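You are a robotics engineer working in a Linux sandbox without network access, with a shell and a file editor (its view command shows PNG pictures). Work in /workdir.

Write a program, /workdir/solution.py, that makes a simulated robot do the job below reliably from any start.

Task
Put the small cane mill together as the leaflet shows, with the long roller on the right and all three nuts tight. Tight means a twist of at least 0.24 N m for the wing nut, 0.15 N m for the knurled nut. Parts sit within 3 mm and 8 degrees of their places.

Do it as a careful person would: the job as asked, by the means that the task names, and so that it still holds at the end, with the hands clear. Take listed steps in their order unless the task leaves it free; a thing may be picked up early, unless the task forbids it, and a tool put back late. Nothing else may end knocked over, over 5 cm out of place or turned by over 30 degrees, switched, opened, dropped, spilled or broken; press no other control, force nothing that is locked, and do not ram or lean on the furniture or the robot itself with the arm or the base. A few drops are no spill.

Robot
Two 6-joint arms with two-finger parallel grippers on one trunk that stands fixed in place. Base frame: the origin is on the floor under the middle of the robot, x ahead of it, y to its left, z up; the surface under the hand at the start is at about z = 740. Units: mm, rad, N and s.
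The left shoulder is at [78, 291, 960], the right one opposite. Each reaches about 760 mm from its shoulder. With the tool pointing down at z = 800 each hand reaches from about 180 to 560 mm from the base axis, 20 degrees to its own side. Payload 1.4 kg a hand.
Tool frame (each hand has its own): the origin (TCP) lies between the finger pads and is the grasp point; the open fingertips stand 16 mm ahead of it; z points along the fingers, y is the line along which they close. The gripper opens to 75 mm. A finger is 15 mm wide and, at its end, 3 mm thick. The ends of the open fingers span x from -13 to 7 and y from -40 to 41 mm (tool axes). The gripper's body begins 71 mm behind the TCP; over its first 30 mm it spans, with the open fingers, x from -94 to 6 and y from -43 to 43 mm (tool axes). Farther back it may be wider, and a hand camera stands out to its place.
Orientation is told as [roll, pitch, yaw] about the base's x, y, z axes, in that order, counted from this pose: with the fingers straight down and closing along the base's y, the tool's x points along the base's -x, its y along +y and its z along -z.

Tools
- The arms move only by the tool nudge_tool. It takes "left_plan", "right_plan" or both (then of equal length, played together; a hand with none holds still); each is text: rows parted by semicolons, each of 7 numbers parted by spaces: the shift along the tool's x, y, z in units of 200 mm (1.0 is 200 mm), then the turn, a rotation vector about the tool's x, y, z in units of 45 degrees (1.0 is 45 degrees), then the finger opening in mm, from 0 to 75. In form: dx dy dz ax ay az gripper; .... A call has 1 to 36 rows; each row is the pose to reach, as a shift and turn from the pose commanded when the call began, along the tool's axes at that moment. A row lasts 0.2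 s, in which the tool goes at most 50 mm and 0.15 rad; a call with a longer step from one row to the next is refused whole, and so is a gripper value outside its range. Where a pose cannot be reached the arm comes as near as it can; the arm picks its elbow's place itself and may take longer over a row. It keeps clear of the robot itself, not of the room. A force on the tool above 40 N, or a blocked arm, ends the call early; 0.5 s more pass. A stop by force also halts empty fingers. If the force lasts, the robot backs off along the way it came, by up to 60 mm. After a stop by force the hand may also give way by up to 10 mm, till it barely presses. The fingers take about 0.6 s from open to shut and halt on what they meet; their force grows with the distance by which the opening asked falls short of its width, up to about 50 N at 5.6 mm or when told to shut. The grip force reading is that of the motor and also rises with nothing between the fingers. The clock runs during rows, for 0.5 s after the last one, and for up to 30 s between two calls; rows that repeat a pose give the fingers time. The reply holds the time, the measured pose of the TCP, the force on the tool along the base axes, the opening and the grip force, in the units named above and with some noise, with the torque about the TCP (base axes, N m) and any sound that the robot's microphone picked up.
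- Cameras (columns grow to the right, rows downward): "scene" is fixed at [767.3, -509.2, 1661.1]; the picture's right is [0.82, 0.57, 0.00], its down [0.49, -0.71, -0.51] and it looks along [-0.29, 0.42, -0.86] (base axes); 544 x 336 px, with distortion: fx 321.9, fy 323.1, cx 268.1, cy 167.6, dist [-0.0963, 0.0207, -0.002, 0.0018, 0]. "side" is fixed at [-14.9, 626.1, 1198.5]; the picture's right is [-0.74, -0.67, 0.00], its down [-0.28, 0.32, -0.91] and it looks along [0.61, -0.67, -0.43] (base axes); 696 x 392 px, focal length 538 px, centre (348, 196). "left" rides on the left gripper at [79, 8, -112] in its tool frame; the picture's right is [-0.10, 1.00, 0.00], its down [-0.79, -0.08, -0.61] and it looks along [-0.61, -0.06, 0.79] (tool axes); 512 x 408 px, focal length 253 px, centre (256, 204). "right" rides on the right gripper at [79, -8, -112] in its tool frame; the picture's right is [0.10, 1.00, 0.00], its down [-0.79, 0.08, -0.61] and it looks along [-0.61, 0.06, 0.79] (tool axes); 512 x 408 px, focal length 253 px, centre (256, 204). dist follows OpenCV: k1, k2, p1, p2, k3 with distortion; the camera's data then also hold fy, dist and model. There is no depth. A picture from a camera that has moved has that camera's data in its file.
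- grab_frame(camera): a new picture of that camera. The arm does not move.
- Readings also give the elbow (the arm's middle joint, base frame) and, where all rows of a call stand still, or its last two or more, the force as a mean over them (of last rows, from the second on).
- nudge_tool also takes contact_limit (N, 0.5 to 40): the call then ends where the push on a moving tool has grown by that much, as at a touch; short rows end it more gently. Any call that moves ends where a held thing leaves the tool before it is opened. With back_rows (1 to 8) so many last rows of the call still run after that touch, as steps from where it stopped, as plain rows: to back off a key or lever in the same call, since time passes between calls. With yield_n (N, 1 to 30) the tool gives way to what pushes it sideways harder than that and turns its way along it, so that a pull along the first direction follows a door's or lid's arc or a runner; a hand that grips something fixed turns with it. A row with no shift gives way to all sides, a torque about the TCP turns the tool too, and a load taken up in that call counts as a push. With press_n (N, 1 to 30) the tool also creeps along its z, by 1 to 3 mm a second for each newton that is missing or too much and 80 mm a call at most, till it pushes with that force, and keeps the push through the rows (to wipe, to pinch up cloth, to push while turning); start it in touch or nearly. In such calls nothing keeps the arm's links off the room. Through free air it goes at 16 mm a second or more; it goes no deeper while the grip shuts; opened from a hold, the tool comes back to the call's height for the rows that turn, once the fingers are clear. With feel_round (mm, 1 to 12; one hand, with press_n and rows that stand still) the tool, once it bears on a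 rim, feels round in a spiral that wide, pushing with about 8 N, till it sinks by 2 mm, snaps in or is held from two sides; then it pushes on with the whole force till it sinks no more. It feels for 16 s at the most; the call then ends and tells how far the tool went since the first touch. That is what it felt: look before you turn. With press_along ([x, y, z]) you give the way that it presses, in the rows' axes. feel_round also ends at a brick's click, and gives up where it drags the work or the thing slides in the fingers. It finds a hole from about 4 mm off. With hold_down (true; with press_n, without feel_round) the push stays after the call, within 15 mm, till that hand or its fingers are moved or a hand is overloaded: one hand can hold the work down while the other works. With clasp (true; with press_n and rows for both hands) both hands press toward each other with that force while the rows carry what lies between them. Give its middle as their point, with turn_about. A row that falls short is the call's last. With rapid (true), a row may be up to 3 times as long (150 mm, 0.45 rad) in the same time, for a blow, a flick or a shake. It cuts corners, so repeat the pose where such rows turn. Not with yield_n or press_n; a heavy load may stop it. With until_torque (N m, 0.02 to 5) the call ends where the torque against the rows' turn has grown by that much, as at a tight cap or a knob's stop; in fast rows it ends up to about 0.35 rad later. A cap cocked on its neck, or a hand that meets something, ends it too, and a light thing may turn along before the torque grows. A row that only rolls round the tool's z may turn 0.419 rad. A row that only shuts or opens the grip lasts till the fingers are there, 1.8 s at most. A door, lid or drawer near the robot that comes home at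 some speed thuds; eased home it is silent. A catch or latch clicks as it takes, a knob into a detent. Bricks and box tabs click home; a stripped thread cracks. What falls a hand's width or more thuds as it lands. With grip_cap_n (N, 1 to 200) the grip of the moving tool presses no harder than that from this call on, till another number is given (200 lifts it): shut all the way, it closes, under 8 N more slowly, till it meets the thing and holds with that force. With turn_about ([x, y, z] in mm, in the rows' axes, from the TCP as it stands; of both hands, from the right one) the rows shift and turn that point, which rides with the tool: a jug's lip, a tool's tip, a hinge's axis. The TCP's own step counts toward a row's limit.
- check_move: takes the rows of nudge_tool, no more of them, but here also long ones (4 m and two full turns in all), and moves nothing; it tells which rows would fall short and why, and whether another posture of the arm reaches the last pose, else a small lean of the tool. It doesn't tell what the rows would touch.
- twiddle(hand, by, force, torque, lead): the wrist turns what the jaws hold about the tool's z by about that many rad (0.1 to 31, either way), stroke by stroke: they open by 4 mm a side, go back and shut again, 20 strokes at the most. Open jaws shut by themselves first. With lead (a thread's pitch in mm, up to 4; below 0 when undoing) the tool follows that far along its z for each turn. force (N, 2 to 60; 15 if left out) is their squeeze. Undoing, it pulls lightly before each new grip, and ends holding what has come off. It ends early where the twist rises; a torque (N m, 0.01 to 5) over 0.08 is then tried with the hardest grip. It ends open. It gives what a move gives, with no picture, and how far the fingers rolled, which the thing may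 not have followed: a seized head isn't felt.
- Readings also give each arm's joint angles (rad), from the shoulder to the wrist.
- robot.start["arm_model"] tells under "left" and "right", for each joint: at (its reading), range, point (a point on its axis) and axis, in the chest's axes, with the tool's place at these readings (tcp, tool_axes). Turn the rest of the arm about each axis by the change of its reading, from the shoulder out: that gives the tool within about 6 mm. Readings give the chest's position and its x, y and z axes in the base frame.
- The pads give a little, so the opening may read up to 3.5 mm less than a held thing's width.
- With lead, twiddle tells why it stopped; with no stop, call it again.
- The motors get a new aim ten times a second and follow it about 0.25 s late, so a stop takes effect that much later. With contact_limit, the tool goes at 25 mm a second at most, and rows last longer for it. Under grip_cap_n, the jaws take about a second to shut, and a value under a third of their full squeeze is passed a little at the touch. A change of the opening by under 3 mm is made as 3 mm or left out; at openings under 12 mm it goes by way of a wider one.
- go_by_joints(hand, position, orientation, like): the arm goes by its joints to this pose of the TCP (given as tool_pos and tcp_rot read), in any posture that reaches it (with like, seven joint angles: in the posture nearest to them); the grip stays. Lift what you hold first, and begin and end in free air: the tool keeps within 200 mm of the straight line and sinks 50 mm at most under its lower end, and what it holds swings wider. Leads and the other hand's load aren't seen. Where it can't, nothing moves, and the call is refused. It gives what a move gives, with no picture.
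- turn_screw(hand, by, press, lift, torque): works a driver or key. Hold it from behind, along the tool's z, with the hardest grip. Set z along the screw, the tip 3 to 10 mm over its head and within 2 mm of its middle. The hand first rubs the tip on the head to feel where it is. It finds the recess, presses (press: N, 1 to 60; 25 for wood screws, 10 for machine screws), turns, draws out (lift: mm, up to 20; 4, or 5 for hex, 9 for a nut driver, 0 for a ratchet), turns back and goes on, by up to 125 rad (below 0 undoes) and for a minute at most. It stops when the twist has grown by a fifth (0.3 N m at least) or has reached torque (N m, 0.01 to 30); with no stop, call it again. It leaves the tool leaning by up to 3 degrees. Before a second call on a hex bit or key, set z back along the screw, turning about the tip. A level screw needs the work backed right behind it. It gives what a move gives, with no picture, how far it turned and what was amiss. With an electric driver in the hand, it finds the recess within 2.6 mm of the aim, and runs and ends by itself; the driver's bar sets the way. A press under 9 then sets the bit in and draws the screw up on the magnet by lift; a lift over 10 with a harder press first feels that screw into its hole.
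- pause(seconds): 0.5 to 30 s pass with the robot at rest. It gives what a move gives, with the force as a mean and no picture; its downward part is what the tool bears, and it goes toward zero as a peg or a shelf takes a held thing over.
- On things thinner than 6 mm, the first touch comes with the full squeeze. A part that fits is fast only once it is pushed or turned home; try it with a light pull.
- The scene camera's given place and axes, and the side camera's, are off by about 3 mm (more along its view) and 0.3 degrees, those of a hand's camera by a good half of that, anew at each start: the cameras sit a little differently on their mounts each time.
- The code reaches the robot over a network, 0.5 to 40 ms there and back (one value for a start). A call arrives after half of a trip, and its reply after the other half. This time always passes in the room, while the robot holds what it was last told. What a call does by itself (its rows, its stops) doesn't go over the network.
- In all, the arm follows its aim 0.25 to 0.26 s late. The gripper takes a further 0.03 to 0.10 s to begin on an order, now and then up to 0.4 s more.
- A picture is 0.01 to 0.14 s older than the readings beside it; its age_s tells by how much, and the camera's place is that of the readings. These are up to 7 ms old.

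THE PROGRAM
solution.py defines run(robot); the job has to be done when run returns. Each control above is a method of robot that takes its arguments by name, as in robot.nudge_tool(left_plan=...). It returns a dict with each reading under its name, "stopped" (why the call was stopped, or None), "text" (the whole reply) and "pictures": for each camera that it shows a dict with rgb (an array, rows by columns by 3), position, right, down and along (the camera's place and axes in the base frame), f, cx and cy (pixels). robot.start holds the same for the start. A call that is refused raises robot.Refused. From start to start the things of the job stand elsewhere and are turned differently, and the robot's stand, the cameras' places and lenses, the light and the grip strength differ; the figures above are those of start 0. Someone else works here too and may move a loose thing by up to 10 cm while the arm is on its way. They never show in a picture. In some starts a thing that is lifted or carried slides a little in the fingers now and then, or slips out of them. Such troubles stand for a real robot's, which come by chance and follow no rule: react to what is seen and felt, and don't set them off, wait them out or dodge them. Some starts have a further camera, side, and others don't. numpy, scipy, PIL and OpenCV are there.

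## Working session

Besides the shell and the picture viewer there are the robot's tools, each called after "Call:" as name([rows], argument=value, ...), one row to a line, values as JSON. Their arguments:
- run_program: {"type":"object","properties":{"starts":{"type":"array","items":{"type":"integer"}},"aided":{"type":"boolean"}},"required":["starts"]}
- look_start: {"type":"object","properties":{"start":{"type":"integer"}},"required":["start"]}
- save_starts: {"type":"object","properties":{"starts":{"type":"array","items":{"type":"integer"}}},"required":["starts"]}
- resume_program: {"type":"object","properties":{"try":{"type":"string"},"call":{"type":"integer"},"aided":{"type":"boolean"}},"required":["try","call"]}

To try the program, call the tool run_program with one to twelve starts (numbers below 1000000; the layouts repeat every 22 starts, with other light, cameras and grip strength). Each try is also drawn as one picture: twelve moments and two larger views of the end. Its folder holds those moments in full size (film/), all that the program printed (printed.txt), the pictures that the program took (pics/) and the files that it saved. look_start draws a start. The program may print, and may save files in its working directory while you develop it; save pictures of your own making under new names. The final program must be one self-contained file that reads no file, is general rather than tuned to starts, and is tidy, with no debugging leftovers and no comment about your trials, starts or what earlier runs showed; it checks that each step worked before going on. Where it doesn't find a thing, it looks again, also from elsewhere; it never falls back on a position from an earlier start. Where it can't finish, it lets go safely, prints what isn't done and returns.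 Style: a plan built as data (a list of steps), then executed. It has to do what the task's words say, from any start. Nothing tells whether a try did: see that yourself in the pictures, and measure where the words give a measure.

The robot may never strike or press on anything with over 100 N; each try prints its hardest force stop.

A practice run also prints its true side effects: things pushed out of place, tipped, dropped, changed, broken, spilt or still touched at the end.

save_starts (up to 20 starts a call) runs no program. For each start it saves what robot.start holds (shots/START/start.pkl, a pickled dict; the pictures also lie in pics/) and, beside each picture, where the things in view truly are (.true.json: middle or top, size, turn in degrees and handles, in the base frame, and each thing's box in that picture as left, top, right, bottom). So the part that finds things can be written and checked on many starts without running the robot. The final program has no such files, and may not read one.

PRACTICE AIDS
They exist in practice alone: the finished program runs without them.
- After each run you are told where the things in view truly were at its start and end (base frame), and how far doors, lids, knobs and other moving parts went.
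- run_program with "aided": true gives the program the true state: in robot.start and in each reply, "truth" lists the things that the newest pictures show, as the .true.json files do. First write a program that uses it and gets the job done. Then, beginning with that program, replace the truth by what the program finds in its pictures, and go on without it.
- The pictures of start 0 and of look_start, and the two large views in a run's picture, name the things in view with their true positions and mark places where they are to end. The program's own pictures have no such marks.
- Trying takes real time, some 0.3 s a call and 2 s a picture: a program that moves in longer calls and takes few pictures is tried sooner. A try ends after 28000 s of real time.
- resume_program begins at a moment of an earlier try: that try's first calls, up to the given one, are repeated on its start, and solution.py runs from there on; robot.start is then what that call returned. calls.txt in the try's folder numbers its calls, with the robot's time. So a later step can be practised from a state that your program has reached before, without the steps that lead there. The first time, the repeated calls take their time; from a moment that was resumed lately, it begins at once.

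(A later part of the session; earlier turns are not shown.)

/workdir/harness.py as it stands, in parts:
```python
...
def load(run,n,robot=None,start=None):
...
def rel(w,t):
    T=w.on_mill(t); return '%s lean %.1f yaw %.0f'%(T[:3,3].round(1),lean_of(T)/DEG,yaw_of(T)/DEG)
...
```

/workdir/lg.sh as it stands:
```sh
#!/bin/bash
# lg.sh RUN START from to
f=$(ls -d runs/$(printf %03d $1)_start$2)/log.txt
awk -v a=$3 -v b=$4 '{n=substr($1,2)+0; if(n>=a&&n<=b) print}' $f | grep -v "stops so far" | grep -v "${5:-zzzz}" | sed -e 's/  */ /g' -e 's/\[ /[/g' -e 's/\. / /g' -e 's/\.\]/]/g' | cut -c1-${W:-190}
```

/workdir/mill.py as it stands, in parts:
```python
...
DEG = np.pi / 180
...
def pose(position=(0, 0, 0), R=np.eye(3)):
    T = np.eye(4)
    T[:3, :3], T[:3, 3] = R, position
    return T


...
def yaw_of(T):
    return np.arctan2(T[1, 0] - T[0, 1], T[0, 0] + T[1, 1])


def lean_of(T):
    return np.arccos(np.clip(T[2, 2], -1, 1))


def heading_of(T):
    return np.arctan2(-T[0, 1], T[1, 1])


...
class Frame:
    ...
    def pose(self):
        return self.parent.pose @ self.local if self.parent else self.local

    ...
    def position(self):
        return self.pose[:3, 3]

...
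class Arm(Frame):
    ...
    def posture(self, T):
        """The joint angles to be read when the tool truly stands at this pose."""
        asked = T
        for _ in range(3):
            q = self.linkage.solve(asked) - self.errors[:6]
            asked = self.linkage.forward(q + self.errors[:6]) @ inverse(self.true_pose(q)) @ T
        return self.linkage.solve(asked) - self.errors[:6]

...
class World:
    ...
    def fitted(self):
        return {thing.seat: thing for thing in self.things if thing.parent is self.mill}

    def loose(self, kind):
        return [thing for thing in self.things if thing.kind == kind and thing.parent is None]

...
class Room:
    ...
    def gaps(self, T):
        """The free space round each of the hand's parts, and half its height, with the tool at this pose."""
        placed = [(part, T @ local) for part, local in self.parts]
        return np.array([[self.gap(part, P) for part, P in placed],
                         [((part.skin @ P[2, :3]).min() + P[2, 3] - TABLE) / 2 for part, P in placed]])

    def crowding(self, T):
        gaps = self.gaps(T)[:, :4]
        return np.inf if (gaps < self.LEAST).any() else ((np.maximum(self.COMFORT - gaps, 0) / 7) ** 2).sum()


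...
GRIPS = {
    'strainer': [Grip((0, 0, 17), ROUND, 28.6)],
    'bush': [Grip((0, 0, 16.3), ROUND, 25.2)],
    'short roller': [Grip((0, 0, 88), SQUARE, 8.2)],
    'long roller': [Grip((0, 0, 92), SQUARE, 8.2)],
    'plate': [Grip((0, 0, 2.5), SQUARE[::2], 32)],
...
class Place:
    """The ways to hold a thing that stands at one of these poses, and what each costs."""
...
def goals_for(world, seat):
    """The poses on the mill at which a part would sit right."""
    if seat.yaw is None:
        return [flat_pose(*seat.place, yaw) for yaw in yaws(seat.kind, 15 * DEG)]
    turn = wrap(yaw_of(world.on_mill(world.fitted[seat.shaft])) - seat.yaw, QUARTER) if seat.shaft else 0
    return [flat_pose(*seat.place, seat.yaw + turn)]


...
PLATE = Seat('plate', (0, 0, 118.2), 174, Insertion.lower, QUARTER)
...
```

```bash
cd /workdir && grep "TAKE\|TROUBLE\|found\|=====\|STOPPED\|REVISIT" runs/063_start41/log.txt | sed -n 1,200p | cut -c1-190 | awk 'NR<50 || NR>78'
```

```text
#214 322s REVISIT short roller 3
#224 338s REVISITED short roller lost
#224 338s REVISIT bush 3
#229 350s REVISITED bush kept
#229 350s REVISIT bush 4
#239 364s REVISITED bush lost
#239 364s REVISIT strainer 3
#244 375s REVISITED strainer kept
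#246 381s ===== 2 press in the left bush
#249 386s found short roller [607. -77. 761.] yaw 91 lean 90 dir 89 off 259 
#258 402s found short roller [608. -74. 760.] yaw 92 lean 88 dir 91 off 255 
#269 426s found bush [ 411. -287.  752.] yaw 87 lean 87 dir 87 off 426 
#280 446s found bush [ 413. -297.  753.] yaw -61 lean 70 dir -60 off 410 
#283 455s TAKE bush right cost 7.0 at [ 406. -284.  748.] head -65 tilt -17 goal [390.   0. 740.] lean 68>0 tilt 50 width 25.2
#308 501s found bush [385.  -3. 755.] yaw 0 lean 0 dir 0 off 190 
#317 515s found bush [386.  -4. 755.] yaw 0 lean 0 dir 0 off 190 
#320 521s TAKE bush right cost 0.9 at [386.  -3. 740.] head 44 tilt 30 goal [538. -30. 781.] lean 1>0 tilt 30 width 25.2
#364 582s ===== 3 see that the left bush is home
#364 582s ===== 4 press in the right bush
#364 582s ===== 5 see that the right bush is home
#364 582s ===== 6 stand the short roller on the left
#369 594s TROUBLE no hand can carry the short roller on @ plan_next < fetch < fit_part
#372 614s ===== 6 stand the short roller on the left
#372 614s TROUBLE no hand reaches the short roller @ fetch < fit_part
#372 614s ===== 6 stand the short roller on the left
#375 619s found short roller [607. -78. 761.] yaw 90 lean 91 dir 89 off 260 
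#384 636s found short roller [609. -76. 760.] yaw 91 lean 88 dir 92 off 256 
#387 649s TAKE short roller right cost 10.9 at [ 611. -120.  758.] head 2 tilt 30 goal [361.  96. 762.] lean 89>90 tilt 20 width 55.3
#411 704s found short roller [333.  60. 761.] yaw -125 lean 91 dir -121 off 292 
#420 722s found short roller [333.  61. 761.] yaw -123 lean 88 dir -122 off 291 
#423 731s TAKE short roller left cost 5.2 at [356.  95. 760.] head -123 tilt -30 goal [644. 136. 747.] lean 90>0 tilt 60 width 43.6
#462 811s found short roller [643. 135. 790.] yaw 14 lean 0 dir 0 off 2 
#471 825s found short roller [644. 135. 790.] yaw 103 lean 0 dir 0 off 2 
#474 835s TAKE short roller left cost 1.2 at [645. 135. 748.] head 12 tilt 45 goal [538. -30. 788.] lean 1>0 tilt 45 width 8.2
#508 882s ===== 7 see that the short roller is upright
#508 882s ===== 8 stand the long roller on the right
#513 891s TAKE long roller left cost 4.2 at [648.  64. 748.] head 2 tilt 45 goal [538. -78. 787.] lean 1>0 tilt 45 width 8.2
#557 967s ===== 9 see that the long roller is upright
#557 967s ===== 10 lay the bridge plate on
#562 978s TAKE plate left cost 0.1 at [416. 153. 752.] head -64 tilt 20 goal [340. -60. 740.] lean 0>0 tilt 20 width 32
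#585 1019s TAKE plate right cost 0.0 at [340. -51. 739.] head 59 tilt 25 goal [ 440. -420.  740.] lean 1>0 tilt 25 width 32
#607 1055s TAKE plate right cost 0.0 at [ 434. -418.  739.] head -31 tilt 25 goal [ 390. -420.  740.] lean 0>0 tilt 25 width 32
#628 1083s TAKE plate right cost 0.0 at [ 384. -419.  739.] head -30 tilt 25 goal [ 390. -420.  740.] lean 1>0 tilt 25 width 32
#649 1109s TAKE plate right cost 0.0 at [ 386. -418.  739.] head -30 tilt 25 goal [ 390. -420.  740.] lean 1>0 tilt 25 width 32
#672 1138s TAKE plate right cost 0.0 at [ 387. -419.  739.] head -30 tilt 25 goal [ 390. -420.  740.] lean 1>0 tilt 25 width 32
#695 1168s TAKE plate right cost 0.0 at [ 386. -419.  739.] head -30 tilt 25 goal [ 390. -420.  740.] lean 1>0 tilt 25 width 32
#718 1198s TROUBLE no hand can carry the plate on @ plan_next < fetch < fit_part
#721 1204s ===== 10 lay the bridge plate on
#724 1208s TAKE plate right cost 0.0 at [ 387. -419.  739.] head -30 tilt 25 goal [ 390. -420.  740.] lean 1>0 tilt 25 width 32
#1316 2047s TAKE plate right cost 0.0 at [ 385. -418.  739.] head -30 tilt 25 goal [ 390. -420.  740.] lean 1>0 tilt 25 width 32
#1339 2076s TAKE plate right cost 0.0 at [ 388. -419.  740.] head -30 tilt 25 goal [ 390. -420.  740.] lean 0>0 tilt 25 width 32
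#1360 2103s TAKE plate right cost 0.0 at [ 388. -419.  740.] head -30 tilt 25 goal [ 390. -420.  740.] lean 0>0 tilt 25 width 32
#1381 2130s TAKE plate right cost 0.0 at [ 387. -420.  740.] head -30 tilt 25 goal [ 390. -420.  740.] lean 1>0 tilt 25 width 32
#1402 2157s TAKE plate right cost 0.0 at [ 387. -420.  740.] head -30 tilt 25 goal [ 390. -420.  740.] lean 1>0 tilt 25 width 32
#1423 2184s TAKE plate right cost 0.0 at [ 387. -420.  740.] head -30 tilt 25 goal [ 390. -420.  740.] lean 0>0 tilt 25 width 32
#1444 2212s TAKE plate right cost 0.0 at [ 386. -417.  740.] head -30 tilt 25 goal [ 390. -420.  740.] lean 1>0 tilt 25 width 32
#1465 2239s TAKE plate right cost 12.0 at [ 386. -420.  740.] head -30 tilt 40 goal [538. -56. 859.] lean 1>0 tilt 40 width 32
#1578 2423s TROUBLE the plate does not go in @ run < fit_part
#1593 2457s ===== 10 lay the bridge plate on
#1596 2462s TAKE plate right cost 0.0 at [ 383. -418.  740.] head -30 tilt 25 goal [ 390. -420.  740.] lean 0>0 tilt 25 width 32
#1619 2493s TAKE plate right cost 0.0 at [ 387. -419.  740.] head -30 tilt 25 goal [ 390. -420.  740.] lean 0>0 tilt 25 width 32
#1644 2526s TAKE plate right cost 0.0 at [ 387. -419.  740.] head -30 tilt 25 goal [ 390. -420.  740.] lean 0>0 tilt 25 width 32
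#1665 2553s TAKE plate right cost 0.0 at [ 387. -418.  740.] head -30 tilt 25 goal [ 390. -420.  740.] lean 0>0 tilt 25 width 32
#1686 2580s TAKE plate right cost 0.0 at [ 388. -419.  740.] head -30 tilt 25 goal [ 390. -420.  740.] lean 1>0 tilt 25 width 32
#1707 2607s TAKE plate right cost 0.0 at [ 388. -418.  740.] head -30 tilt 25 goal [ 390. -420.  740.] lean 1>0 tilt 25 width 32
#1730 2637s TAKE plate right cost 0.0 at [ 388. -419.  740.] head -30 tilt 25 goal [ 390. -420.  740.] lean 1>0 tilt 25 width 32
#1753 2668s TAKE plate right cost 10.5 at [ 387. -420.  740.] head -30 tilt 45 goal [538. -56. 859.] lean 1>0 tilt 45 width 32
```

```bash
cd /workdir && cat src/50_arm.py src/40_belief.py; cat plan1.py
```

```text
# -------------------------------------------------------------------------------------- arms

class Arm(Frame):
    """One arm: moves it in spite of its soft, sticky joints, and estimates where its tool truly is.

    The true pose is the read one with constant joint offsets, a misplaced foot, and a stray
    error that changes with the posture.
    """

    STIFFNESS = np.array([80.0, 80, 80, 10, 10, 10])
    FRICTION = np.array([0.007, 0.013, 0.016, 0.017, 0.017, 0.014])
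    SAG = np.array([0, -0.004, -0.003, 0, 0, 0])
    FLEX = 1 / 12
    STRAY = np.array([4, 4, 4, 0.008, 0.008, 0.008])
    RUN_UP = np.array([0.016, -0.036, -0.033, 0.06, 0.042, 0.037])
    JOINTS = [0, 1, 3, 4, 5, 6]

    def __init__(self, robot, belief, side):
        self.robot, self.belief, self.side, self.linkage = robot, belief, side, Linkage(side)
        self.errors = np.zeros(18)
        self.slot = belief.enrol(self, [*[0.02] * 3, *[0.045] * 3, *[8] * 3, *[0.01] * 3, *self.STRAY])
        self.partner, self.held, self.width, self.origin, self.weight = None, None, 0.0, None, 0.0
        self.trail, self.doubt, self.eased_at = np.array([0, 0, 0.003, -0.009, 0, 0]), np.zeros((7, 7)), np.zeros(6)
        self.fingers = [Thing(belief, kind, self) for kind in ('finger -', 'finger +')]
        self.parts = [*self.fingers, Thing(belief, 'palm', self), Thing(belief, 'camera', self)]
        self.read(robot.start)
        self.aim, self.seen_at, self.seen_lead, self.grip = self.q, self.q, 0, self.opening
        data = robot.start['pictures'][side]
        axes = Rotation.from_matrix(np.transpose([data['right'], data['down'], data['along']])).as_matrix()
        mount = inverse(self.linkage.forward(self.q)) @ pose(data['position'], axes)
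        self.camera = Frame(belief, self, mount, [1.8] * 3 + [0.003] * 3)

    def read(self, reply):
        def value(name):
            return np.array(reply[f'{self.side}_{name}'], float)

        axes = Rotation.from_euler('xyz', value('tcp_rot')).as_matrix() @ FINGERS_DOWN
        self.q = self.linkage.solve(pose(value('tool_pos'), axes))
        self.opening, self.force, self.moment = float(value('opening')), value('force'), value('moment')
        for finger, side in zip(self.fingers, both(0.5)):
            finger.local = pose((0, side * self.opening, 0))

    # where the tool truly is

    def fade(self, q):
        """How much of the stray error that was last seen still holds at this posture."""
        return np.exp(-np.linalg.norm(q - self.seen_at) ** 2 / 2)

    def true_pose(self, q):
        offsets, foot, stray = self.errors.reshape(3, 6)
        T, stray = self.linkage.forward(q + offsets), stray * self.fade(q)
        position = T[:3, 3] + foot[:3] + np.cross(foot[3:], T[:3, 3] - self.linkage.foot) + stray[:3]
        return pose(position, rot(foot[3:] + stray[3:]) @ T[:3, :3])

    @property
    def bent(self):
        """The joint angles with the links' flexing taken off."""
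        return self.q - self.FLEX * (self.aim - self.q)

    @property
    def pose(self):
        return self.true_pose(self.bent)

    def jacobian(self):
        T, points, axes = self.linkage.chain(self.q + self.errors[:6])
        J = np.zeros((6, Belief.SIZE))
        J[:, self.slot] = np.hstack([twists(axes, points), adjoint(pose(self.linkage.foot)), adjoint(pose(T[:3, 3]))])
        return J

    def correct(self, change):
        self.errors = self.errors + change

    def catch_up(self):
        """Lets the stray error grow uncertain by the way that the arm has gone since."""
        slot, fade = slice(self.slot.stop - 6, self.slot.stop), self.fade(self.bent)
        self.errors[12:] *= fade
        self.belief.transform(slot, fade * np.eye(Belief.SIZE)[slot])
        change = 2 * np.linalg.norm(self.bent - self.seen_at) + 3 * np.linalg.norm(self.aim - self.q - self.seen_lead)
        self.belief.loosen(slot, self.STRAY * min(1.2, 0.08 + change))
        self.seen_at, self.seen_lead = self.bent, self.aim - self.q

    def posture(self, T):
        """The joint angles to be read when the tool truly stands at this pose."""
        asked = T
        for _ in range(3):
            q = self.linkage.solve(asked) - self.errors[:6]
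            asked = self.linkage.forward(q + self.errors[:6]) @ inverse(self.true_pose(q)) @ T
        return self.linkage.solve(asked) - self.errors[:6]

    # moving

    def effort(self, force=(0, 0, 0), torque=(0, 0, 0), point=None, q=None):
        """How far the joints' aims must lead for the tool to exert this force and torque."""
        q = self.q if q is None else q
        J = self.linkage.jacobian(q, self.linkage.forward(q)[:3, 3] + (0 if point is None else point - self.position))
        return (J[:3].T @ force / 1000 + J[3:].T @ torque) / self.STIFFNESS

    def plan(self, rows):
        """Rows of joint aims and openings, as the robot wants them told."""
        turn, lines = np.zeros(3), []
        for aim, grip in rows:
            shift, spin = self.way_to(aim).reshape(2, 3)
            turn = spin - 2 * np.pi * unit(spin) * (np.linalg.norm(spin - turn) > np.pi)
            lines.append(' '.join(f'{value:.6f}' for value in (*shift / 200, *turn / (np.pi / 4), np.clip(grip, 0, 75))))
        return {self.side + '_plan': ';'.join(lines)}

    def way_to(self, aim):
        return difference(self.linkage.forward(self.aim), self.linkage.forward(aim))

    def send(self, aims, grips=None, **options):
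        """Plays the joint aims as rows, with one opening for all or one for each; tells why it was stopped."""
        rows, last = [], self.aim
        for aim, grip in zip(Linkage.within(aims), np.broadcast_to(self.grip if grips is None else grips, len(aims))):
            step = difference(self.linkage.forward(last), self.linkage.forward(aim))
            count = int(max(np.linalg.norm(step[:3]) / 42, np.linalg.norm(step[3:]) / 0.14)) + 1
            rows.extend((row, grip) for row in np.linspace(last, aim, count + 1)[1:])
            last = aim
        while rows:
            batch = list(itertools.takewhile(lambda row: np.linalg.norm(self.way_to(row[0])[3:]) < 2.8, rows[:36]))
            reply, rows = self.robot.nudge_tool(**self.plan(batch), **options), rows[len(batch):]
            self.aim, self.grip = batch[-1]
            self.read(reply)
            self.partner.read(reply)
            if reply['stopped'] or any('out of reach' in key for key in reply):
                far_short = abs(self.aim - self.q).max() > 0.08
                self.jump(self.q)
                self.partner.jump(self.partner.aim)
                if reply['stopped'] or far_short:
                    return reply['stopped'] or 'out of reach'
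        return None

    def jump(self, q):
        """Goes by the joints, which also makes the commanded pose known again: a stop resets it for both arms."""
        T, like = self.linkage.forward(q), np.zeros(7)
        like[self.JOINTS], self.aim = q, q
        angles = Rotation.from_matrix(T[:3, :3] @ FINGERS_DOWN).as_euler('xyz')
        self.read(self.robot.go_by_joints(hand=self.side, position=T[:3, 3].tolist(), orientation=angles.tolist(),
                                          like=like.tolist()))

    def lead(self, q, way):
        """The aim that drags the joints through this posture, each in its way from -1 to 1."""
        load = self.effort(self.weight * UP, q=q)
        friction = self.FRICTION + 0.15 * abs(load) + 3 * abs(self.effort(UP, q=q)) * SHOULDER
        return q + self.SAG + load + way * friction

    def leads(self, postures, push=0):
        """The aims that take the joints from the first posture through the others, pushing down with this force."""
        ways = np.clip(np.diff(postures, axis=0) / 0.001, -1, 1)
        return [self.lead(q, way) + self.effort(-push * UP, q=q) for q, way in zip(postures[1:], ways)]

    def move(self, aims, grips=None):
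        stop = self.send(aims, grips)
        if stop:
            raise Trouble(f'the {self.side} arm was stopped: {stop}')

    def follow(self, postures, grips=None):
        """Goes through the postures, one for each row, and comes to rest with slack joints."""
        aims = self.leads([self.q, *postures])
        self.move(aims + aims[-1:] + [self.lead(postures[-1], 0)], grips and grips + grips[-1:] * 2)

    def drag(self, poses, push=0, **options):
        """Goes from the first true pose through the others and stays tense; tells why it was stopped."""
        aims = self.leads([self.posture(T) for T in poses], push)
        return self.send(aims + aims[-1:], **options)

    def line(self, start, goal, pace):
        """Postures along the straight way between two true poses, this many millimetres apart."""
        step = difference(start, goal)
        count = int(max(np.linalg.norm(step[:3]), 280 * np.linalg.norm(step[3:])) / pace) + 2
        return [self.posture(between(start, goal, share)) for share in np.linspace(0, 1, count + 1)[1:]]

    def glide(self, goal, pace=6):
        self.follow(self.line(self.pose, goal, pace))

    def lift(self, height):
        """Goes straight up by at least about this much."""
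        goal, sag = shifted(self.pose, height * UP), 0
        for _ in range(3):
            self.glide(shifted(goal, sag * UP), 4)
            sag += goal[2, 3] - self.position[2]
            if goal[2, 3] - self.position[2] < 6:
                return
        raise Trouble(f'the {self.side} hand does not come up')

    def bear(self, weight):
        """Takes a load on or off."""
        self.weight = weight
        self.doubt[6], self.doubt[:, 6] = 0, 0
        self.doubt[6, 6] = (0.2 * weight) ** 2

    def slack(self):
        """The aim at which the joints push on nothing."""
        return self.lead(self.bent + self.FLEX * (self.lead(self.q, 0) - self.q), 0)

    def relax(self):
        for _ in range(1 + (abs(self.aim - self.slack()).max() > 0.08)):
            self.move(np.linspace(self.aim, self.slack(), 3)[1:])

    def swoop(self, point):
        """How a point in the hand moves for each millimetre that the shoulder alone raises it, and that turn."""
        way = self.linkage.jacobian(self.q, point - self.position + self.linkage.forward(self.q)[:3, 3])[:3, 1]
        return way / way[2], SHOULDER / way[2]

    def dip(self, depth, point):
        """Lowers a point in the hand by the shoulder alone, so that no other joint slips."""
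        start = self.aim + self.lead(self.q, SHOULDER) - self.lead(self.q, 0)
        aims = list(np.linspace(start, start - depth * self.swoop(point)[1], int(depth / 2) + 2))
        self.move(aims + aims[-1:])

    def press(self, force, point):
        """Pushes straight down at this point, then goes slack."""
        aim = self.lead(self.q, SHOULDER) + self.effort(-force * UP, point=point)
        self.send([*np.linspace(self.aim, aim, 3 + int(force / 8))[1:], aim, aim])
        self.relax()

    def ease(self, goal):
        """Comes down on a true pose precisely: from a little above, every joint always turning the same way."""
        q = self.posture(goal)
        q = q + self.FLEX * (self.lead(q, 0) - q)
        back = self.RUN_UP.copy()
        J = self.linkage.jacobian(q, goal[:3, 3])[:2]
        back[4] *= -np.sign(J[:, 4] @ J[:, 0])
        way = -np.sign(back)
        start = [self.lead(each, np.sign(q + back - self.q)) for each in np.linspace(self.q, q + back, 3)[1:]]
        final = [self.lead(q + share * back, way) + self.trail for share in np.linspace(1, 0, 5)]
        self.move(start + start[-1:] + final + final[-1:] * 3 + [self.lead(q, 0)])
        self.adapt(q)

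    def adapt(self, q):
        """Learns from how far an easing missed this posture how the joints trail and what the load weighs."""
        self.doubt[:6, :6] += np.eye(6) * min(0.003, 0.0009 + 0.005 * np.linalg.norm(q - self.eased_at)) ** 2
        causes = np.c_[np.eye(6), self.effort(UP)]
        gain = self.doubt @ causes.T @ np.linalg.inv(causes @ self.doubt @ causes.T + 0.003 ** 2 * np.eye(6))
        miss = q - self.q
        change = gain @ miss / max(1, abs(miss).max() / 0.012)
        self.trail, self.weight = np.clip(self.trail + change[:6], -0.02, 0.02), self.weight + change[6]
        self.doubt, self.eased_at = self.doubt - gain @ causes @ self.doubt, q

        self.move([self.aim] * 2, opening)

    def release(self, opening):
        """Goes slack, so that nothing is flicked away, and opens the fingers."""
        slack = self.slack()
        if self.send([(self.aim + slack) / 2, *[slack] * 4], [self.grip] * 3 + [opening] * 2):
            self.set_grip(opening)


# ------------------------------------------------------------------------------------ belief

class Belief:
    """A Kalman filter over the errors of all frames."""

    SIZE = 200

    def __init__(self):
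        self.spread = np.zeros((self.SIZE, self.SIZE))
        self.frames, self.used = [], 0

    def enrol(self, frame, sigmas):
        slot = slice(self.used, self.used + len(sigmas))
        self.used = slot.stop
        self.frames.append(frame)
        self.forget(slot, sigmas)
        return slot

    def forget(self, slot, sigmas):
        self.spread[slot], self.spread[:, slot] = 0, 0
        self.loosen(slot, sigmas)

    def loosen(self, slot, sigmas):
        """Adds errors of these sizes or, given a matrix, along its columns."""
        root = np.diag(sigmas) if np.ndim(sigmas) == 1 else sigmas
        self.spread[slot, slot] += root @ root.T

    def transform(self, slot, rows):
        """The errors in this slot become these combinations of all errors."""
        self.spread[slot] = rows @ self.spread
        self.spread[:, slot] = self.spread @ rows.T

    def relation(self, frame, other):
        """How the errors move one frame against another (or the room), in the first one's axes."""
        return adjoint(inverse(frame.pose)) @ (frame.jacobian() - (other.jacobian() if other else 0))

    def observe(self, frame, other, relative, before, after):
        """Takes in a frame's pose against another, whose covariance a measurement shrank from before to after."""
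        gain = np.linalg.solve(before, self.relation(frame, other) @ self.spread).T
        self.spread -= gain @ (before - after) @ gain.T
        self.spread = (self.spread + self.spread.T) / 2
        start = inverse(other.pose) @ frame.pose
        miss = difference(start, relative)
        goal = self.relation(frame, other) @ gain @ miss
        for _ in range(3):
            change = gain @ miss
            for each in self.frames:
                each.correct(change[each.slot])
            miss = goal - difference(start, inverse(other.pose) @ frame.pose)


def difference(A, B):
    """The shift and turn from pose A to pose B, in A's axes."""
    D = inverse(A) @ B
    return np.r_[D[:3, 3], rotvec(D)]


class Frame:
    """An uncertain pose that rides on a parent frame, or stands in the room."""

    def __init__(self, belief, parent, local, sigmas):
        self.belief, self.parent, self.local = belief, parent, local
        self.slot = belief.enrol(self, sigmas)

    @property
    def pose(self):
        return self.parent.pose @ self.local if self.parent else self.local

    @property
    def position(self):
        return self.pose[:3, 3]

    def jacobian(self):
        J = self.parent.jacobian() if self.parent else np.zeros((6, Belief.SIZE))
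        J[:, self.slot] += adjoint(self.pose)
        return J

    def correct(self, change):
        self.local = self.local @ pose(change[:3], rot(change[3:]))

    def put(self, parent, local, sigmas):
        self.parent, self.local = parent, local
        self.belief.forget(self.slot, sigmas)

    def hand_to(self, parent, sigmas):
        """From now on it rides on another parent; the change jolts it by so much."""
        self.belief.transform(self.slot, self.belief.relation(self, parent))
        self.parent, self.local = parent, inverse(parent.pose) @ self.pose if parent else self.pose
        self.belief.loosen(self.slot, sigmas)


class Thing(Frame):
    """A body with a shape, the seat that it is meant for, and how many pictures in a row have missed it."""

    def __init__(self, belief, kind, parent=None, local=np.eye(4), sigmas=(0,) * 6):
        super().__init__(belief, parent, local, sigmas)
        self.kind, self.shape, self.seat, self.misses = kind, SHAPES[kind], None, 0


from dev import *
M=pickle.load(open('mills.pkl','rb'))
def ht(T): return round(heading_of(T)/DEG),round(np.arccos(-T[2,2])/DEG)
FULL=os.environ.get('FULL')
def mk(k):
    w=World(Fake(pickle.load(open(f'shots/{k}/start.pkl','rb'))),[])
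    w.admit(w.mill,None,M[k%22],[0]*6)
    for n,T in truth_of(k): w.admit(getattr(w,n) if n in('rest','block') else Thing(w.belief,n),None,T,[0]*6)
    return w,w.mill
if __name__=='__main__':
  for k in [int(a) for a in sys.argv[1:]] or range(22):
    w,m=mk(k); out=[]; t0=time.time()
    for st in PLAN:
        if st.action is tighten:
            seat=st.details[0]
            try: s=plan_sweep(w,seat,[a for a in w.arms if a is not w.steadying]); out.append('%s %d..%d/%d'%(s.arm.side[0],s.first/DEG,s.last/DEG,s.tilt/DEG))
            except Trouble: out.append('XX')
            w.fitted[seat].local[2,3]=seat.tight
        if st.action is hold_crank:
            def g(w,t,c): 
                T=tool_on(t,c); c.arm.q=c.arm.aim=c.arm.posture(T); out.append('hold %s %.0f %s'%(c.arm.side[0],c.cost,ht(T))); c.arm.glide=lambda *a:0
            mill.grasp=g
            try: hold_crank(w,*st.details)
            except Trouble: out.append('holdXX')
        if st.action is not fit_part: continue
        seat=st.details[0]; kind=seat.kind; goals=goals_for(w,seat)
        def pl(t): return Place(w,t,[upright(t.pose)],GRIPS[kind]),Place(w,t,[m.pose@g for g in goals],GRIPS[kind],2,seat.rim+28-seat.place[2])
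        c,t=min(((plan_carry(*pl(t)),t) for t in w.loose(kind)),key=lambda x:x[0].cost); s=''
        if c.cost>8:
            t1=time.time(); leg=plan_relay(w,t,pl(t)[1],c.cost-4); s='(%.0f>%s %.0fs)'%(c.cost,leg and '%s%.0f'%(leg.arm.side[0],leg.cost),time.time()-t1)
            if leg: t.put(None,upright(leg.goal),[0]*6); c=plan_carry(*pl(t))
        if FULL or s or c.cost>3.5: out.append(kind[:2]+s+(':X' if not c.arm else ':%s%.0f %d,%d/%d'%(c.arm.side[0],c.cost,ht(t.pose@c.tool)[0],*ht(c.goal@c.tool))))
        t.put(m,goals[0],[0]*6); w.fitted[seat]=t
    print(k,'%.0fs'%(time.time()-t0),'|'.join(out),flush=True)
```

```bash
cd /workdir && for f in runs/05[0-9]_start*/log.txt runs/06[0-2]_start*/log.txt; do echo -n "$f: "; grep "TAKE plate" $f | cut -d' ' -f5- | tr '\n' '|' | cut -c1-260; echo; done
```

```text
runs/050_start8/log.txt: 
runs/051_start10/log.txt: right cost 5.0 at [369.  97. 752.] head 95 tilt 50 goal [525. -45. 859.]|

runs/051_start12/log.txt: right cost 7.8 at [453.  90. 752.] head 71 tilt 45 goal [535. -51. 859.]|

runs/051_start13/log.txt: right cost 4.7 at [412. 187. 752.] head 87 tilt 50 goal [536. -59. 859.]|

runs/051_start14/log.txt: 
runs/053_start14/log.txt: left cost 0.1 at [381. 158. 739.] head -62 tilt 20 goal [390. 120. 740.]|left cost 0.1 at [382. 148. 739.] head -61 tilt 20 goal [390. 120. 740.]|left cost 0.1 at [382. 148. 740.] head -62 tilt 20 goal [390. 120. 740.]|right cost 4.5 at [392. 121. 742.] head 5

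runs/053_start15/log.txt: left cost 11.5 at [438. 235. 752.] head -68 tilt 55 goal [538. -49. 859.]|

runs/053_start16/log.txt: 
runs/053_start17/log.txt: left cost 10.7 at [362.  95. 752.] head -52 tilt 55 goal [538. -48. 859.]|

runs/055_start1/log.txt: right cost 5.9 at [413. 128. 752.] head 56 tilt 50 goal [539. -52. 858.]|

runs/055_start2/log.txt: left cost 6.3 at [454. 198. 752.] head -98 tilt 55 goal [523. -48. 859.]|

runs/055_start4/log.txt: right cost 2.7 at [397. 176. 752.] head 64 tilt 50 goal [530. -54. 859.]|

runs/055_start6/log.txt: left cost 0.3 at [474. 123. 752.] head -94 tilt 20 goal [390. 120. 740.]|right cost 3.7 at [388. 120. 740.] head 90 tilt 45 goal [ 532. -150.  858.]|

runs/056_start2/log.txt: 
runs/057_start4/log.txt: 
runs/058_start1/log.txt: 
runs/059_start16/log.txt: 
runs/060_start2/log.txt: 
runs/061_start2/log.txt: 
runs/062_start40/log.txt: right cost 6.1 at [351. 102. 752.] head 108 tilt 50 goal [538. -55. 858.] lean 0>0 tilt 50 width 32|

runs/062_start41/log.txt: left cost 10.7 at [417. 159. 752.] head -65 tilt 55 goal [536. -51. 859.] lean 0>0 tilt 55 width 32|

runs/062_start42/log.txt: left cost 8.1 at [428. 225. 752.] head -74 tilt 55 goal [532. -47. 859.] lean 0>0 tilt 55 width 32|

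runs/062_start43/log.txt: left cost 0.1 at [448. 242. 752.] head -61 tilt 20 goal [340.  60. 740.] lean 0>0 tilt 20 width 32|right cost 4.8 at [335.  61. 740.] head 30 tilt 45 goal [536. -51. 858.] lean 0>0 tilt 45 width 32|
```

```bash
cd /workdir && cat > plate1.py <<'EOF'
from harness import *
import harness
class R0: n=0; clock=0
harness.R=R0
harness.log=lambda *a:0
def show(run,n,start):
    w,k=load(run,n,None,start)
    print('run',run,n,start,'mill',w.mill.position.round(1),'yaw %.1f lean %.1f'%(yaw_of(w.mill.pose)/DEG,lean_of(w.mill.pose)/DEG))
    for s,t in w.fitted.items(): print('   ',t.kind,rel(w,t))
    t=w.loose('plate')[0]; seat=PLATE
    end=Place(w,t,[w.mill.pose@g for g in goals_for(w,seat)],GRIPS['plate'],2,max(40,seat.rim+10-seat.place[2]))
    for h in end.options:
        for c,T in end.options[h]:
            r=end.rooms[h.arm,h.grip.width]
            q=h.arm.posture(T)
            print('  ',h.arm.side,h.tilt,'head %.0f'%(heading_of(T)/DEG),'cost %.1f'%c,'crowd %.1f'%r.crowding(T),r.gaps(T)[0].round(0),q.round(2))
    return w
if __name__=='__main__':
    show(63,557,41); show(63,721,41)
EOF
python3 plate1.py; cat runs/062_start41/states.txt; cat runs/062_start42/states.txt | head -12
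```

```text
run 63 557 41 mill [538.2 -53.3 740.4] yaw 0.8 lean 0.1
    long roller [ -0.4 -24.1  47.3] lean 0.2 yaw 45
    bush [ -0.1 -23.6  40.5] lean 0.4 yaw -28
    strainer [-59.6  -0.8  39.4] lean 0.2 yaw -48
    bush [-0.4 24.  40.4] lean 0.4 yaw 14
    short roller [-0.8 24.  47. ] lean 0.4 yaw 60
   left 55 head -89 cost 7.8 crowd 1.1 [ 7.  7. 25. 36.] [ 0.44  1.    0.96  0.65  0.73 -0.88]
   left 60 head -89 cost 3.9 crowd 3.0 [ 7.  7. 18. 35.] [ 0.42  0.97  1.08  0.49  0.65 -0.83]
   left 65 head -89 cost 2.6 crowd 7.4 [ 6.  6. 11. 36.] [ 0.4   0.95  1.18  0.33  0.58 -0.77]
   left 70 head -89 cost 2.8 crowd inf [ 2.  2.  4. 35.] [ 0.38  0.94  1.28  0.13  0.51 -0.69]
   right 40 head 91 cost 10.4 crowd 1.4 [ 8.  8. 22. 40.] [ 0.35  0.93  0.94  0.99  0.93 -1.13]
   right 45 head 91 cost 5.7 crowd 1.3 [ 8.  8. 22. 40.] [ 0.32  0.9   1.03  0.91  0.85 -1.13]
   right 50 head 91 cost 3.4 crowd 1.2 [ 8.  8. 23. 38.] [ 0.29  0.88  1.11  0.83  0.76 -1.13]
   right 55 head 91 cost 2.3 crowd 1.2 [ 7.  7. 24. 36.] [ 0.27  0.87  1.18  0.74  0.67 -1.12]
   right 60 head 91 cost 2.0 crowd 3.3 [ 6.  6. 18. 35.] [ 0.25  0.86  1.24  0.65  0.59 -1.11]
   right 65 head 91 cost 2.4 crowd 7.5 [ 6.  6. 11. 36.] [ 0.22  0.85  1.31  0.55  0.5  -1.08]
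   right 70 head 91 cost 2.9 crowd inf [ 2.  2.  4. 35.] [ 0.2   0.86  1.37  0.42  0.41 -1.03]
run 63 721 41 mill [538.1 -54.  740.5] yaw 0.9 lean 0.1
    long roller [ -0.2 -24.5  47.4] lean 0.2 yaw 45
    bush [ -0.1 -23.6  40.5] lean 0.4 yaw -28
    strainer [-59.6  -0.6  39.3] lean 0.1 yaw -50
    bush [-0.4 24.  40.4] lean 0.4 yaw 14
    short roller [-0.9 24.5 47.2] lean 0.1 yaw 60
   left 55 head -89 cost 7.9 crowd 1.0 [ 7.  7. 25. 36.] [ 0.43  1.02  0.9   0.71  0.72 -0.89]
   left 60 head -89 cost 4.0 crowd 3.1 [ 6.  7. 18. 35.] [ 0.41  0.98  1.03  0.55  0.64 -0.85]
   left 65 head -89 cost 2.7 crowd 7.5 [ 5.  6. 11. 36.] [ 0.4   0.96  1.15  0.37  0.57 -0.79]
   left 70 head -89 cost 2.8 crowd inf [ 2.  2.  4. 35.] [ 0.38  0.94  1.25  0.17  0.5  -0.7 ]
   right 40 head 91 cost 10.0 crowd 1.4 [ 8.  8. 22. 40.] [ 0.35  0.93  0.95  0.99  0.93 -1.13]
   right 45 head 91 cost 5.5 crowd 1.2 [ 8.  8. 22. 40.] [ 0.32  0.9   1.04  0.9   0.85 -1.13]
   right 50 head 91 cost 3.3 crowd 1.2 [ 8.  8. 23. 38.] [ 0.29  0.88  1.12  0.82  0.76 -1.13]
   right 55 head 91 cost 2.3 crowd 1.2 [ 7.  7. 24. 36.] [ 0.27  0.86  1.19  0.73  0.67 -1.12]
   right 60 head 91 cost 2.0 crowd 3.4 [ 6.  6. 18. 35.] [ 0.24  0.85  1.26  0.64  0.59 -1.11]
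   right 65 head 91 cost 2.4 crowd 7.5 [ 6.  6. 11. 36.] [ 0.22  0.85  1.32  0.54  0.5  -1.08]
   right 70 head 91 cost 2.9 crowd inf [ 2.  2.  4. 35.] [ 0.2   0.85  1.38  0.41  0.41 -1.03]
22 find the mill and its parts
58 put the strainer into the spout
104 press in the left bush
104 see that the left bush is home
152 press in the right bush
152 see that the right bush is home
368 stand the short roller on the left
368 see that the short roller is upright
414 stand the long roller on the right
414 see that the long roller is upright
478 lay the bridge plate on
521 put the left wing nut on
678 tighten the left wing nut
716 put the right wing nut on
841 tighten the right wing nut
912 put the left gear on
981 put the right gear on
1049 put the crank on
1091 put the knurled nut on
1103 hold the crank
1237 tighten the knurled nut
1242 let go of the crank
1260 turn the crank as the leaflet shows it
1262 take the hands away
22 find the mill and its parts
58 put the strainer into the spout
98 press in the left bush
98 see that the left bush is home
137 press in the right bush
137 see that the right bush is home
175 stand the short roller on the left
175 see that the short roller is upright
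212 stand the long roller on the right
212 see that the long roller is upright
257 lay the bridge plate on
298 put the left wing nut on
```

```bash
cd /workdir && ./lg.sh 63 41 1465 1593 "xxxx" | cut -c1-170 | head -130
```

```text
#1465 2239s look r plate uns OK 0.92/248 mill 0.00 [-158.2 -361.3 -0.8] lean 0.5 yaw -31 
#1465 2239s TAKE plate right cost 12.0 at [386 -420 740] head -30 tilt 40 goal [538 -56 859] lean 1>0 tilt 40 width 32
#1467 2242s travel r [378 -415 779] miss [-5 2 -4] cpu 1.2 sim 3
#1468 2242s look r plate OK 0.90/260 mill 0.00 [-158.3 -361.3 -0.8] lean 0.5 yaw -31 
#1469 2244s glide r moved [1.9 -1.1 -6.5] F [-0.8 -1 -1.2] open 54.0
#1470 2246s ease r miss [2.2 -0.4 1.8] [-0.4 -0.5 -0.1] trail [-4 1 2 -4 -3 -4] w 0.0 q3 2.65
#1471 2246s look r plate OK 0.85/260 mill 0.00 [-158.2 -361.2 -0.7] lean 0.3 yaw -31 
#1472 2250s ease r miss [-1.9 0.6 1 ] [-0.2 0.1 0.1] trail [-5 4 -1 -4 -5 -3] w 0.0 q3 2.66
#1473 2250s look r plate OK 0.81/260 mill 0.00 [-158.1 -361.2 -0.8] lean 0.3 yaw -31 
#1474 2253s ease r miss [1 0.2 1.6] [-0.1 -0.2 -0.2] trail [-6 6 -0 -5 -6 -5] w 0.0 q3 2.65
#1475 2253s look r plate OK 0.82/260 mill 0.00 [-158 -361.2 -0.8] lean 0.3 yaw -31 
#1476 2254s set_grip r 0.0 moved [0.2 0.4 0 ] F [1.5 0.3 -0.5] open 31.5
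#1477 2254s look r plate OK 0.78/260 mill 0.00 [-158 -361.1 -0.8] lean 0.3 yaw -31 
#1478 2257s glide r moved [-0.3 0.5 34.8] F [1.1 -0.6 -4.4] open 31.5
#1478 2257s lift r 35.0 moved [-0.3 0.5 34.8] F [1.1 -0.6 -4.4] open 31.5
#1479 2257s look r plate uns OK 0.80/260 mill 0.00 [-157.8 -360.7 35 ] lean 0.4 yaw -31 
#1482 2267s travel r [529 -69 957] miss [-0 -3 -2] cpu 1.2 sim 10
#1483 2267s look r plate uns OK 0.75/260 mill 0.00 [-1.4 -11.6 200.2] lean 1.3 yaw 90 
#1484 2270s ease r miss [0.6 0.1 -1.5] [-0.1 0.3 0.2] trail [-6 2 7 -9 -5 -3] w 4.3 q3 0.81
#1487 2278s look r plate OK 0.74/260 mill 0.00 [0.2 0.5 182.2] lean 0.4 yaw 90 
#1488 2278s look l plate OK 0.73/260 mill 0.66 [-0.2 4.2 179.4] lean 0.2 yaw 90 
#1489 2281s ease r miss [1.4 1.6 3.3] [0.5 -0.6 -0.1] trail [-6 3 5 -6 -5 -5] w 3.9 q3 0.83
#1489 2281s miss 2.18
#1490 2284s ease r miss [-1.4 -1.1 -3.5] [-0.4 0.5 0.1] trail [-6 3 4 -7 -5 -3] w 4.1 q3 0.83
#1490 2284s miss 1.75
#1491 2288s ease r miss [-0.7 0.4 -1.1] [0.1 0.1 0.1] trail [-7 3 3 -7 -5 -3] w 4.1 q3 0.83
#1491 2288s miss 0.82
#1492 2288s look r plate OK 0.73/260 mill 0.00 [0.3 -5.4 177.7] lean 0.5 yaw 90 
#1493 2288s look l plate OK 0.78/260 mill 0.67 [0 -4.2 177.2] lean 0.2 yaw 90 
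#1493 2288s miss 4.32
#1494 2291s ease r miss [0.4 -0.2 -0.2] [0.2 -0.2 -0 ] trail [-6 4 -1 -4 -4 -3] w 4.0 q3 0.82
#1494 2291s miss 0.51
#1495 2291s look r plate OK 0.71/260 mill 0.00 [0.4 0.6 178 ] lean 0.2 yaw 90 
#1496 2291s look l plate OK 0.81/260 mill 0.65 [0.2 0.9 177.8] lean 0.4 yaw 90 
#1496 2291s miss 0.77
#1497 2294s ease r miss [0.4 0.3 -0.6] [0.1 0.1 0 ] trail [-6 3 0 -4 -4 -3] w 4.0 q3 0.80
#1497 2294s miss 0.50
#1498 2294s look r plate OK 0.67/260 mill 0.00 [1 0.4 177.3] lean 0.2 yaw 90 
#1499 2294s look l plate OK 0.81/260 mill 0.65 [0.9 0.7 177.2] lean 0.1 yaw 90 
#1499 2294s miss 0.92
#1500 2298s ease r miss [0.1 0.4 -0.7] [0.1 0.1 0.1] trail [-6 2 1 -5 -3 -3] w 4.0 q3 0.80
#1500 2298s miss 0.47
#1501 2298s look r plate OK 0.60/260 mill 0.00 [0.2 1 177.4] lean 0.1 yaw 90 
#1502 2298s look l plate OK 0.80/260 mill 0.65 [0.1 1 177.3] lean 0.0 yaw 90 
#1502 2298s miss 0.98
#1503 2301s ease r miss [0.9 -1.2 -0.7] [0 0.1 -0.1] trail [-5 1 2 -5 -3 -3] w 4.0 q3 0.79
#1503 2301s miss 1.46
#1504 2305s ease r miss [-2 -0.7 -3 ] [-0.3 0.4 -0.1] trail [-6 2 -1 -4 -3 -3] w 4.0 q3 0.81
#1504 2305s miss 1.98
#1505 2308s ease r miss [-0 -0.4 1.6] [0 -0.1 -0.1] trail [-5 2 -1 -5 -3 -3] w 4.0 q3 0.80
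#1505 2308s miss 0.46
#1506 2308s look r plate OK 0.60/260 mill 0.00 [0.2 -0.1 179.5] lean 0.1 yaw 90 
#1507 2308s look l plate OK 0.79/260 mill 0.67 [0.1 -0.1 179.5] lean 0.1 yaw 90 
#1507 2308s miss 0.42
#1508 2310s dip r 11.5 moved [-0.3 -0.9 -6.3] F [-11.9 -3.4 -3.9] open 31.5
#1509 2312s drag r moved [1.1 1.6 -0.4] turn 0 F [15.1 3.6 2.8] M [-0.25 0.06 -0.01] open 31.5
#1510 2319s drag r moved [-1 -0.9 0.2] turn 0 F [16.7 4.6 3.3] M [-0.11 0.11 -0.03] open 31.5
#1512 2322s glide r moved [-0.3 -0.2 14.4] F [-9.8 -2.9 -7.7] open 31.5
#1512 2322s lift r 13.4 moved [-0.3 -0.2 14.4] F [-9.8 -2.9 -7.7] open 31.5
#1513 2322s look r plate uns OK 0.65/260 mill 0.00 [-0.4 -0.8 187.7] lean 0.1 yaw 90 
#1514 2322s look l plate OK 0.77/260 mill 0.66 [-0.5 0.6 187.4] lean 0.2 yaw 90 
#1515 2325s ease r miss [0.3 0.1 -5.2] [-0.2 0.5 0.1] trail [-5 -1 2 -6 -3 -3] w 4.0 q3 0.80
#1515 2325s miss 0.47
#1516 2325s look r plate OK 0.65/260 mill 0.00 [0.6 -0.1 172.9] lean 0.6 yaw 90 
#1517 2325s look l plate OK 0.78/260 mill 0.67 [0.5 0.8 172.3] lean 0.5 yaw 90 
#1517 2325s miss 1.07
#1518 2328s ease r miss [1.3 -0.5 0.7] [0.1 -0.3 0.1] trail [-5 -1 2 -6 -3 -2] w 4.0 q3 0.80
#1518 2328s miss 1.50
#1519 2331s ease r miss [0.8 -0 2.9] [0.1 -0.3 -0.3] trail [-5 0 2 -5 -3 -3] w 4.0 q3 0.81
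#1519 2331s miss 0.81
#1520 2331s look r plate OK 0.59/260 mill 0.00 [1 0.3 181.4] lean 0.3 yaw 90 
#1521 2331s look l plate OK 0.79/260 mill 0.67 [0.9 1.3 181.2] lean 0.3 yaw 90 
#1521 2331s miss 1.22
#1522 2334s ease r miss [-0.4 -0 1.4] [0 -0.3 0.2] trail [-5 2 1 -4 -4 -2] w 4.0 q3 0.81
#1522 2334s miss 0.50
#1523 2334s look r plate OK 0.72/260 mill 0.00 [0.1 -3 180.6] lean 0.5 yaw 90 
#1524 2334s look l plate OK 0.80/260 mill 0.67 [-0.1 0.8 179.2] lean 0.2 yaw 90 
#1524 2334s miss 0.84
#1525 2338s ease r miss [-0.3 -0.5 -0.6] [-0.1 -0 0.2] trail [-5 2 0 -5 -4 -1] w 4.0 q3 0.83
#1525 2338s miss 0.64
#1526 2338s look r plate OK 0.71/260 mill 0.00 [0.8 -4.8 177.9] lean 0.3 yaw 90 
#1527 2338s look l plate OK 0.77/260 mill 0.67 [0.6 -3.3 177.3] lean 0.1 yaw 90 
#1527 2338s miss 3.38
#1528 2341s ease r miss [-0.2 -0.1 1.2] [-0 -0 -0] trail [-5 2 1 -5 -4 -1] w 4.0 q3 0.82
#1528 2341s miss 0.28
#1529 2341s look r plate OK 0.70/260 mill 0.00 [-0.7 0.4 179.3] lean 0.1 yaw 90 
#1530 2341s look l plate OK 0.81/260 mill 0.68 [-0.8 0.8 179.2] lean 0.2 yaw 90 
#1530 2341s miss 1.32
#1531 2345s ease r miss [-0.5 -0.3 -0.5] [-0 0.3 -0 ] trail [-5 1 2 -7 -4 -1] w 4.0 q3 0.81
#1531 2345s miss 0.63
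#1532 2345s look r plate OK 0.61/260 mill 0.00 [0.5 -0.5 177.6] lean 0.3 yaw 90 
#1533 2345s look l plate OK 0.80/260 mill 0.67 [0.4 -0.3 177.5] lean 0.2 yaw 90 
#1533 2345s miss 0.37
#1534 2347s dip r 9.5 moved [-2.7 -0.4 -4.4] F [-12.6 -3.8 -4.3] open 31.5
#1535 2349s drag r moved [2.6 1.1 -0.1] turn 0 F [15.1 3.7 3.1] M [-0.31 0.07 -0.03] open 31.5
#1536 2355s drag r moved [-0.6 -0.8 -0.2] turn 0 F [12.5 3.4 0.8] M [-0.12 0.11 0.02] open 31.5
#1538 2358s glide r moved [-0.9 -0.2 13.1] F [-12.8 -3.4 -9.8] open 31.5
#1538 2358s lift r 13.7 moved [-0.9 -0.2 13.1] F [-12.8 -3.4 -9.8] open 31.5
#1539 2358s look r plate uns OK 0.60/260 mill 0.00 [-1 -1.6 186.3] lean 0.2 yaw 90 
#1540 2358s look l plate OK 0.79/260 mill 0.68 [-1.1 -0.7 186.2] lean 0.3 yaw 90 
#1541 2362s ease r miss [-1.1 -0.9 -1.2] [-0.1 0.3 -0.1] trail [-4 2 -0 -6 -4 -2] w 4.0 q3 0.84
#1541 2362s miss 1.48
#1542 2365s ease r miss [-0.5 -0.2 -0.2] [0.1 0.1 0.1] trail [-4 2 -0 -7 -3 -1] w 4.0 q3 0.83
#1542 2365s miss 0.59
#1543 2365s look r plate OK 0.63/260 mill 0.00 [-0.8 0.1 177.7] lean 0.2 yaw 90 
#1544 2365s look l plate OK 0.81/260 mill 0.67 [-1 1.5 177.3] lean 0.1 yaw 90 
#1544 2365s miss 1.90
#1545 2368s ease r miss [0.5 -0.1 -0.6] [-0.1 -0.1 -0.1] trail [-4 2 -1 -6 -4 -2] w 4.0 q3 0.82
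#1545 2368s miss 0.61
#1546 2368s look r plate OK 0.58/260 mill 0.00 [-0.1 0.4 177.7] lean 0.2 yaw 90 
#1547 2368s look l plate OK 0.82/260 mill 0.67 [-0.3 0.9 177.5] lean 0.2 yaw 90 
#1547 2368s miss 0.99
#1548 2372s ease r miss [0.1 0.7 -0.4] [-0.2 0.2 0.2] trail [-5 1 2 -8 -5 -1] w 4.0 q3 0.79
#1548 2372s miss 0.68
#1549 2372s look r plate OK 0.72/260 mill 0.00 [1.4 -3.2 178.7] lean 0.9 yaw 90 
#1550 2372s look l plate OK 0.79/260 mill 0.67 [1.2 0.2 177.1] lean 0.6 yaw 90 
#1550 2372s miss 0.96
#1551 2375s ease r miss [-0.2 1.2 -0.6] [0.1 -0.1 0.2] trail [-5 1 1 -7 -4 -1] w 4.0 q3 0.83
#1551 2375s miss 1.27
#1552 2378s ease r miss [1.1 -0.1 1.1] [-0 -0.3 -0 ] trail [-5 1 2 -6 -5 -1] w 4.0 q3 0.82
#1552 2378s miss 1.11
#1553 2381s ease r miss [0.3 -0.2 -0.3] [-0 0.1 0.1] trail [-5 -0 4 -8 -5 -0] w 4.0 q3 0.81
#1553 2381s miss 0.34
#1554 2381s look r plate OK 0.57/260 mill 0.00 [0.6 -0.3 178.5] lean 0.1 yaw 90 
#1555 2381s look l plate OK 0.81/260 mill 0.68 [0.4 0.2 177.9] lean 0.2 yaw 90 
#1555 2381s miss 0.12
#1556 2383s dip r 9.9 moved [-0.6 0.4 -5.1] F [-6.9 -2.1 -1.8] open 31.5
#1557 2385s drag r moved [0.6 -0.6 -0.3] turn -0 F [12.8 3.4 1.8] M [-0.2 0.02 0 ] open 31.5
#1558 2392s drag r moved [-1.6 -1.1 -0 ] turn 0 F [7.1 2.1 -0.6] M [-0.04 0 -0.02] open 31.5
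#1560 2395s glide r moved [-1 0.3 12.5] F [-6.2 -0.9 -7.1] open 31.5
```

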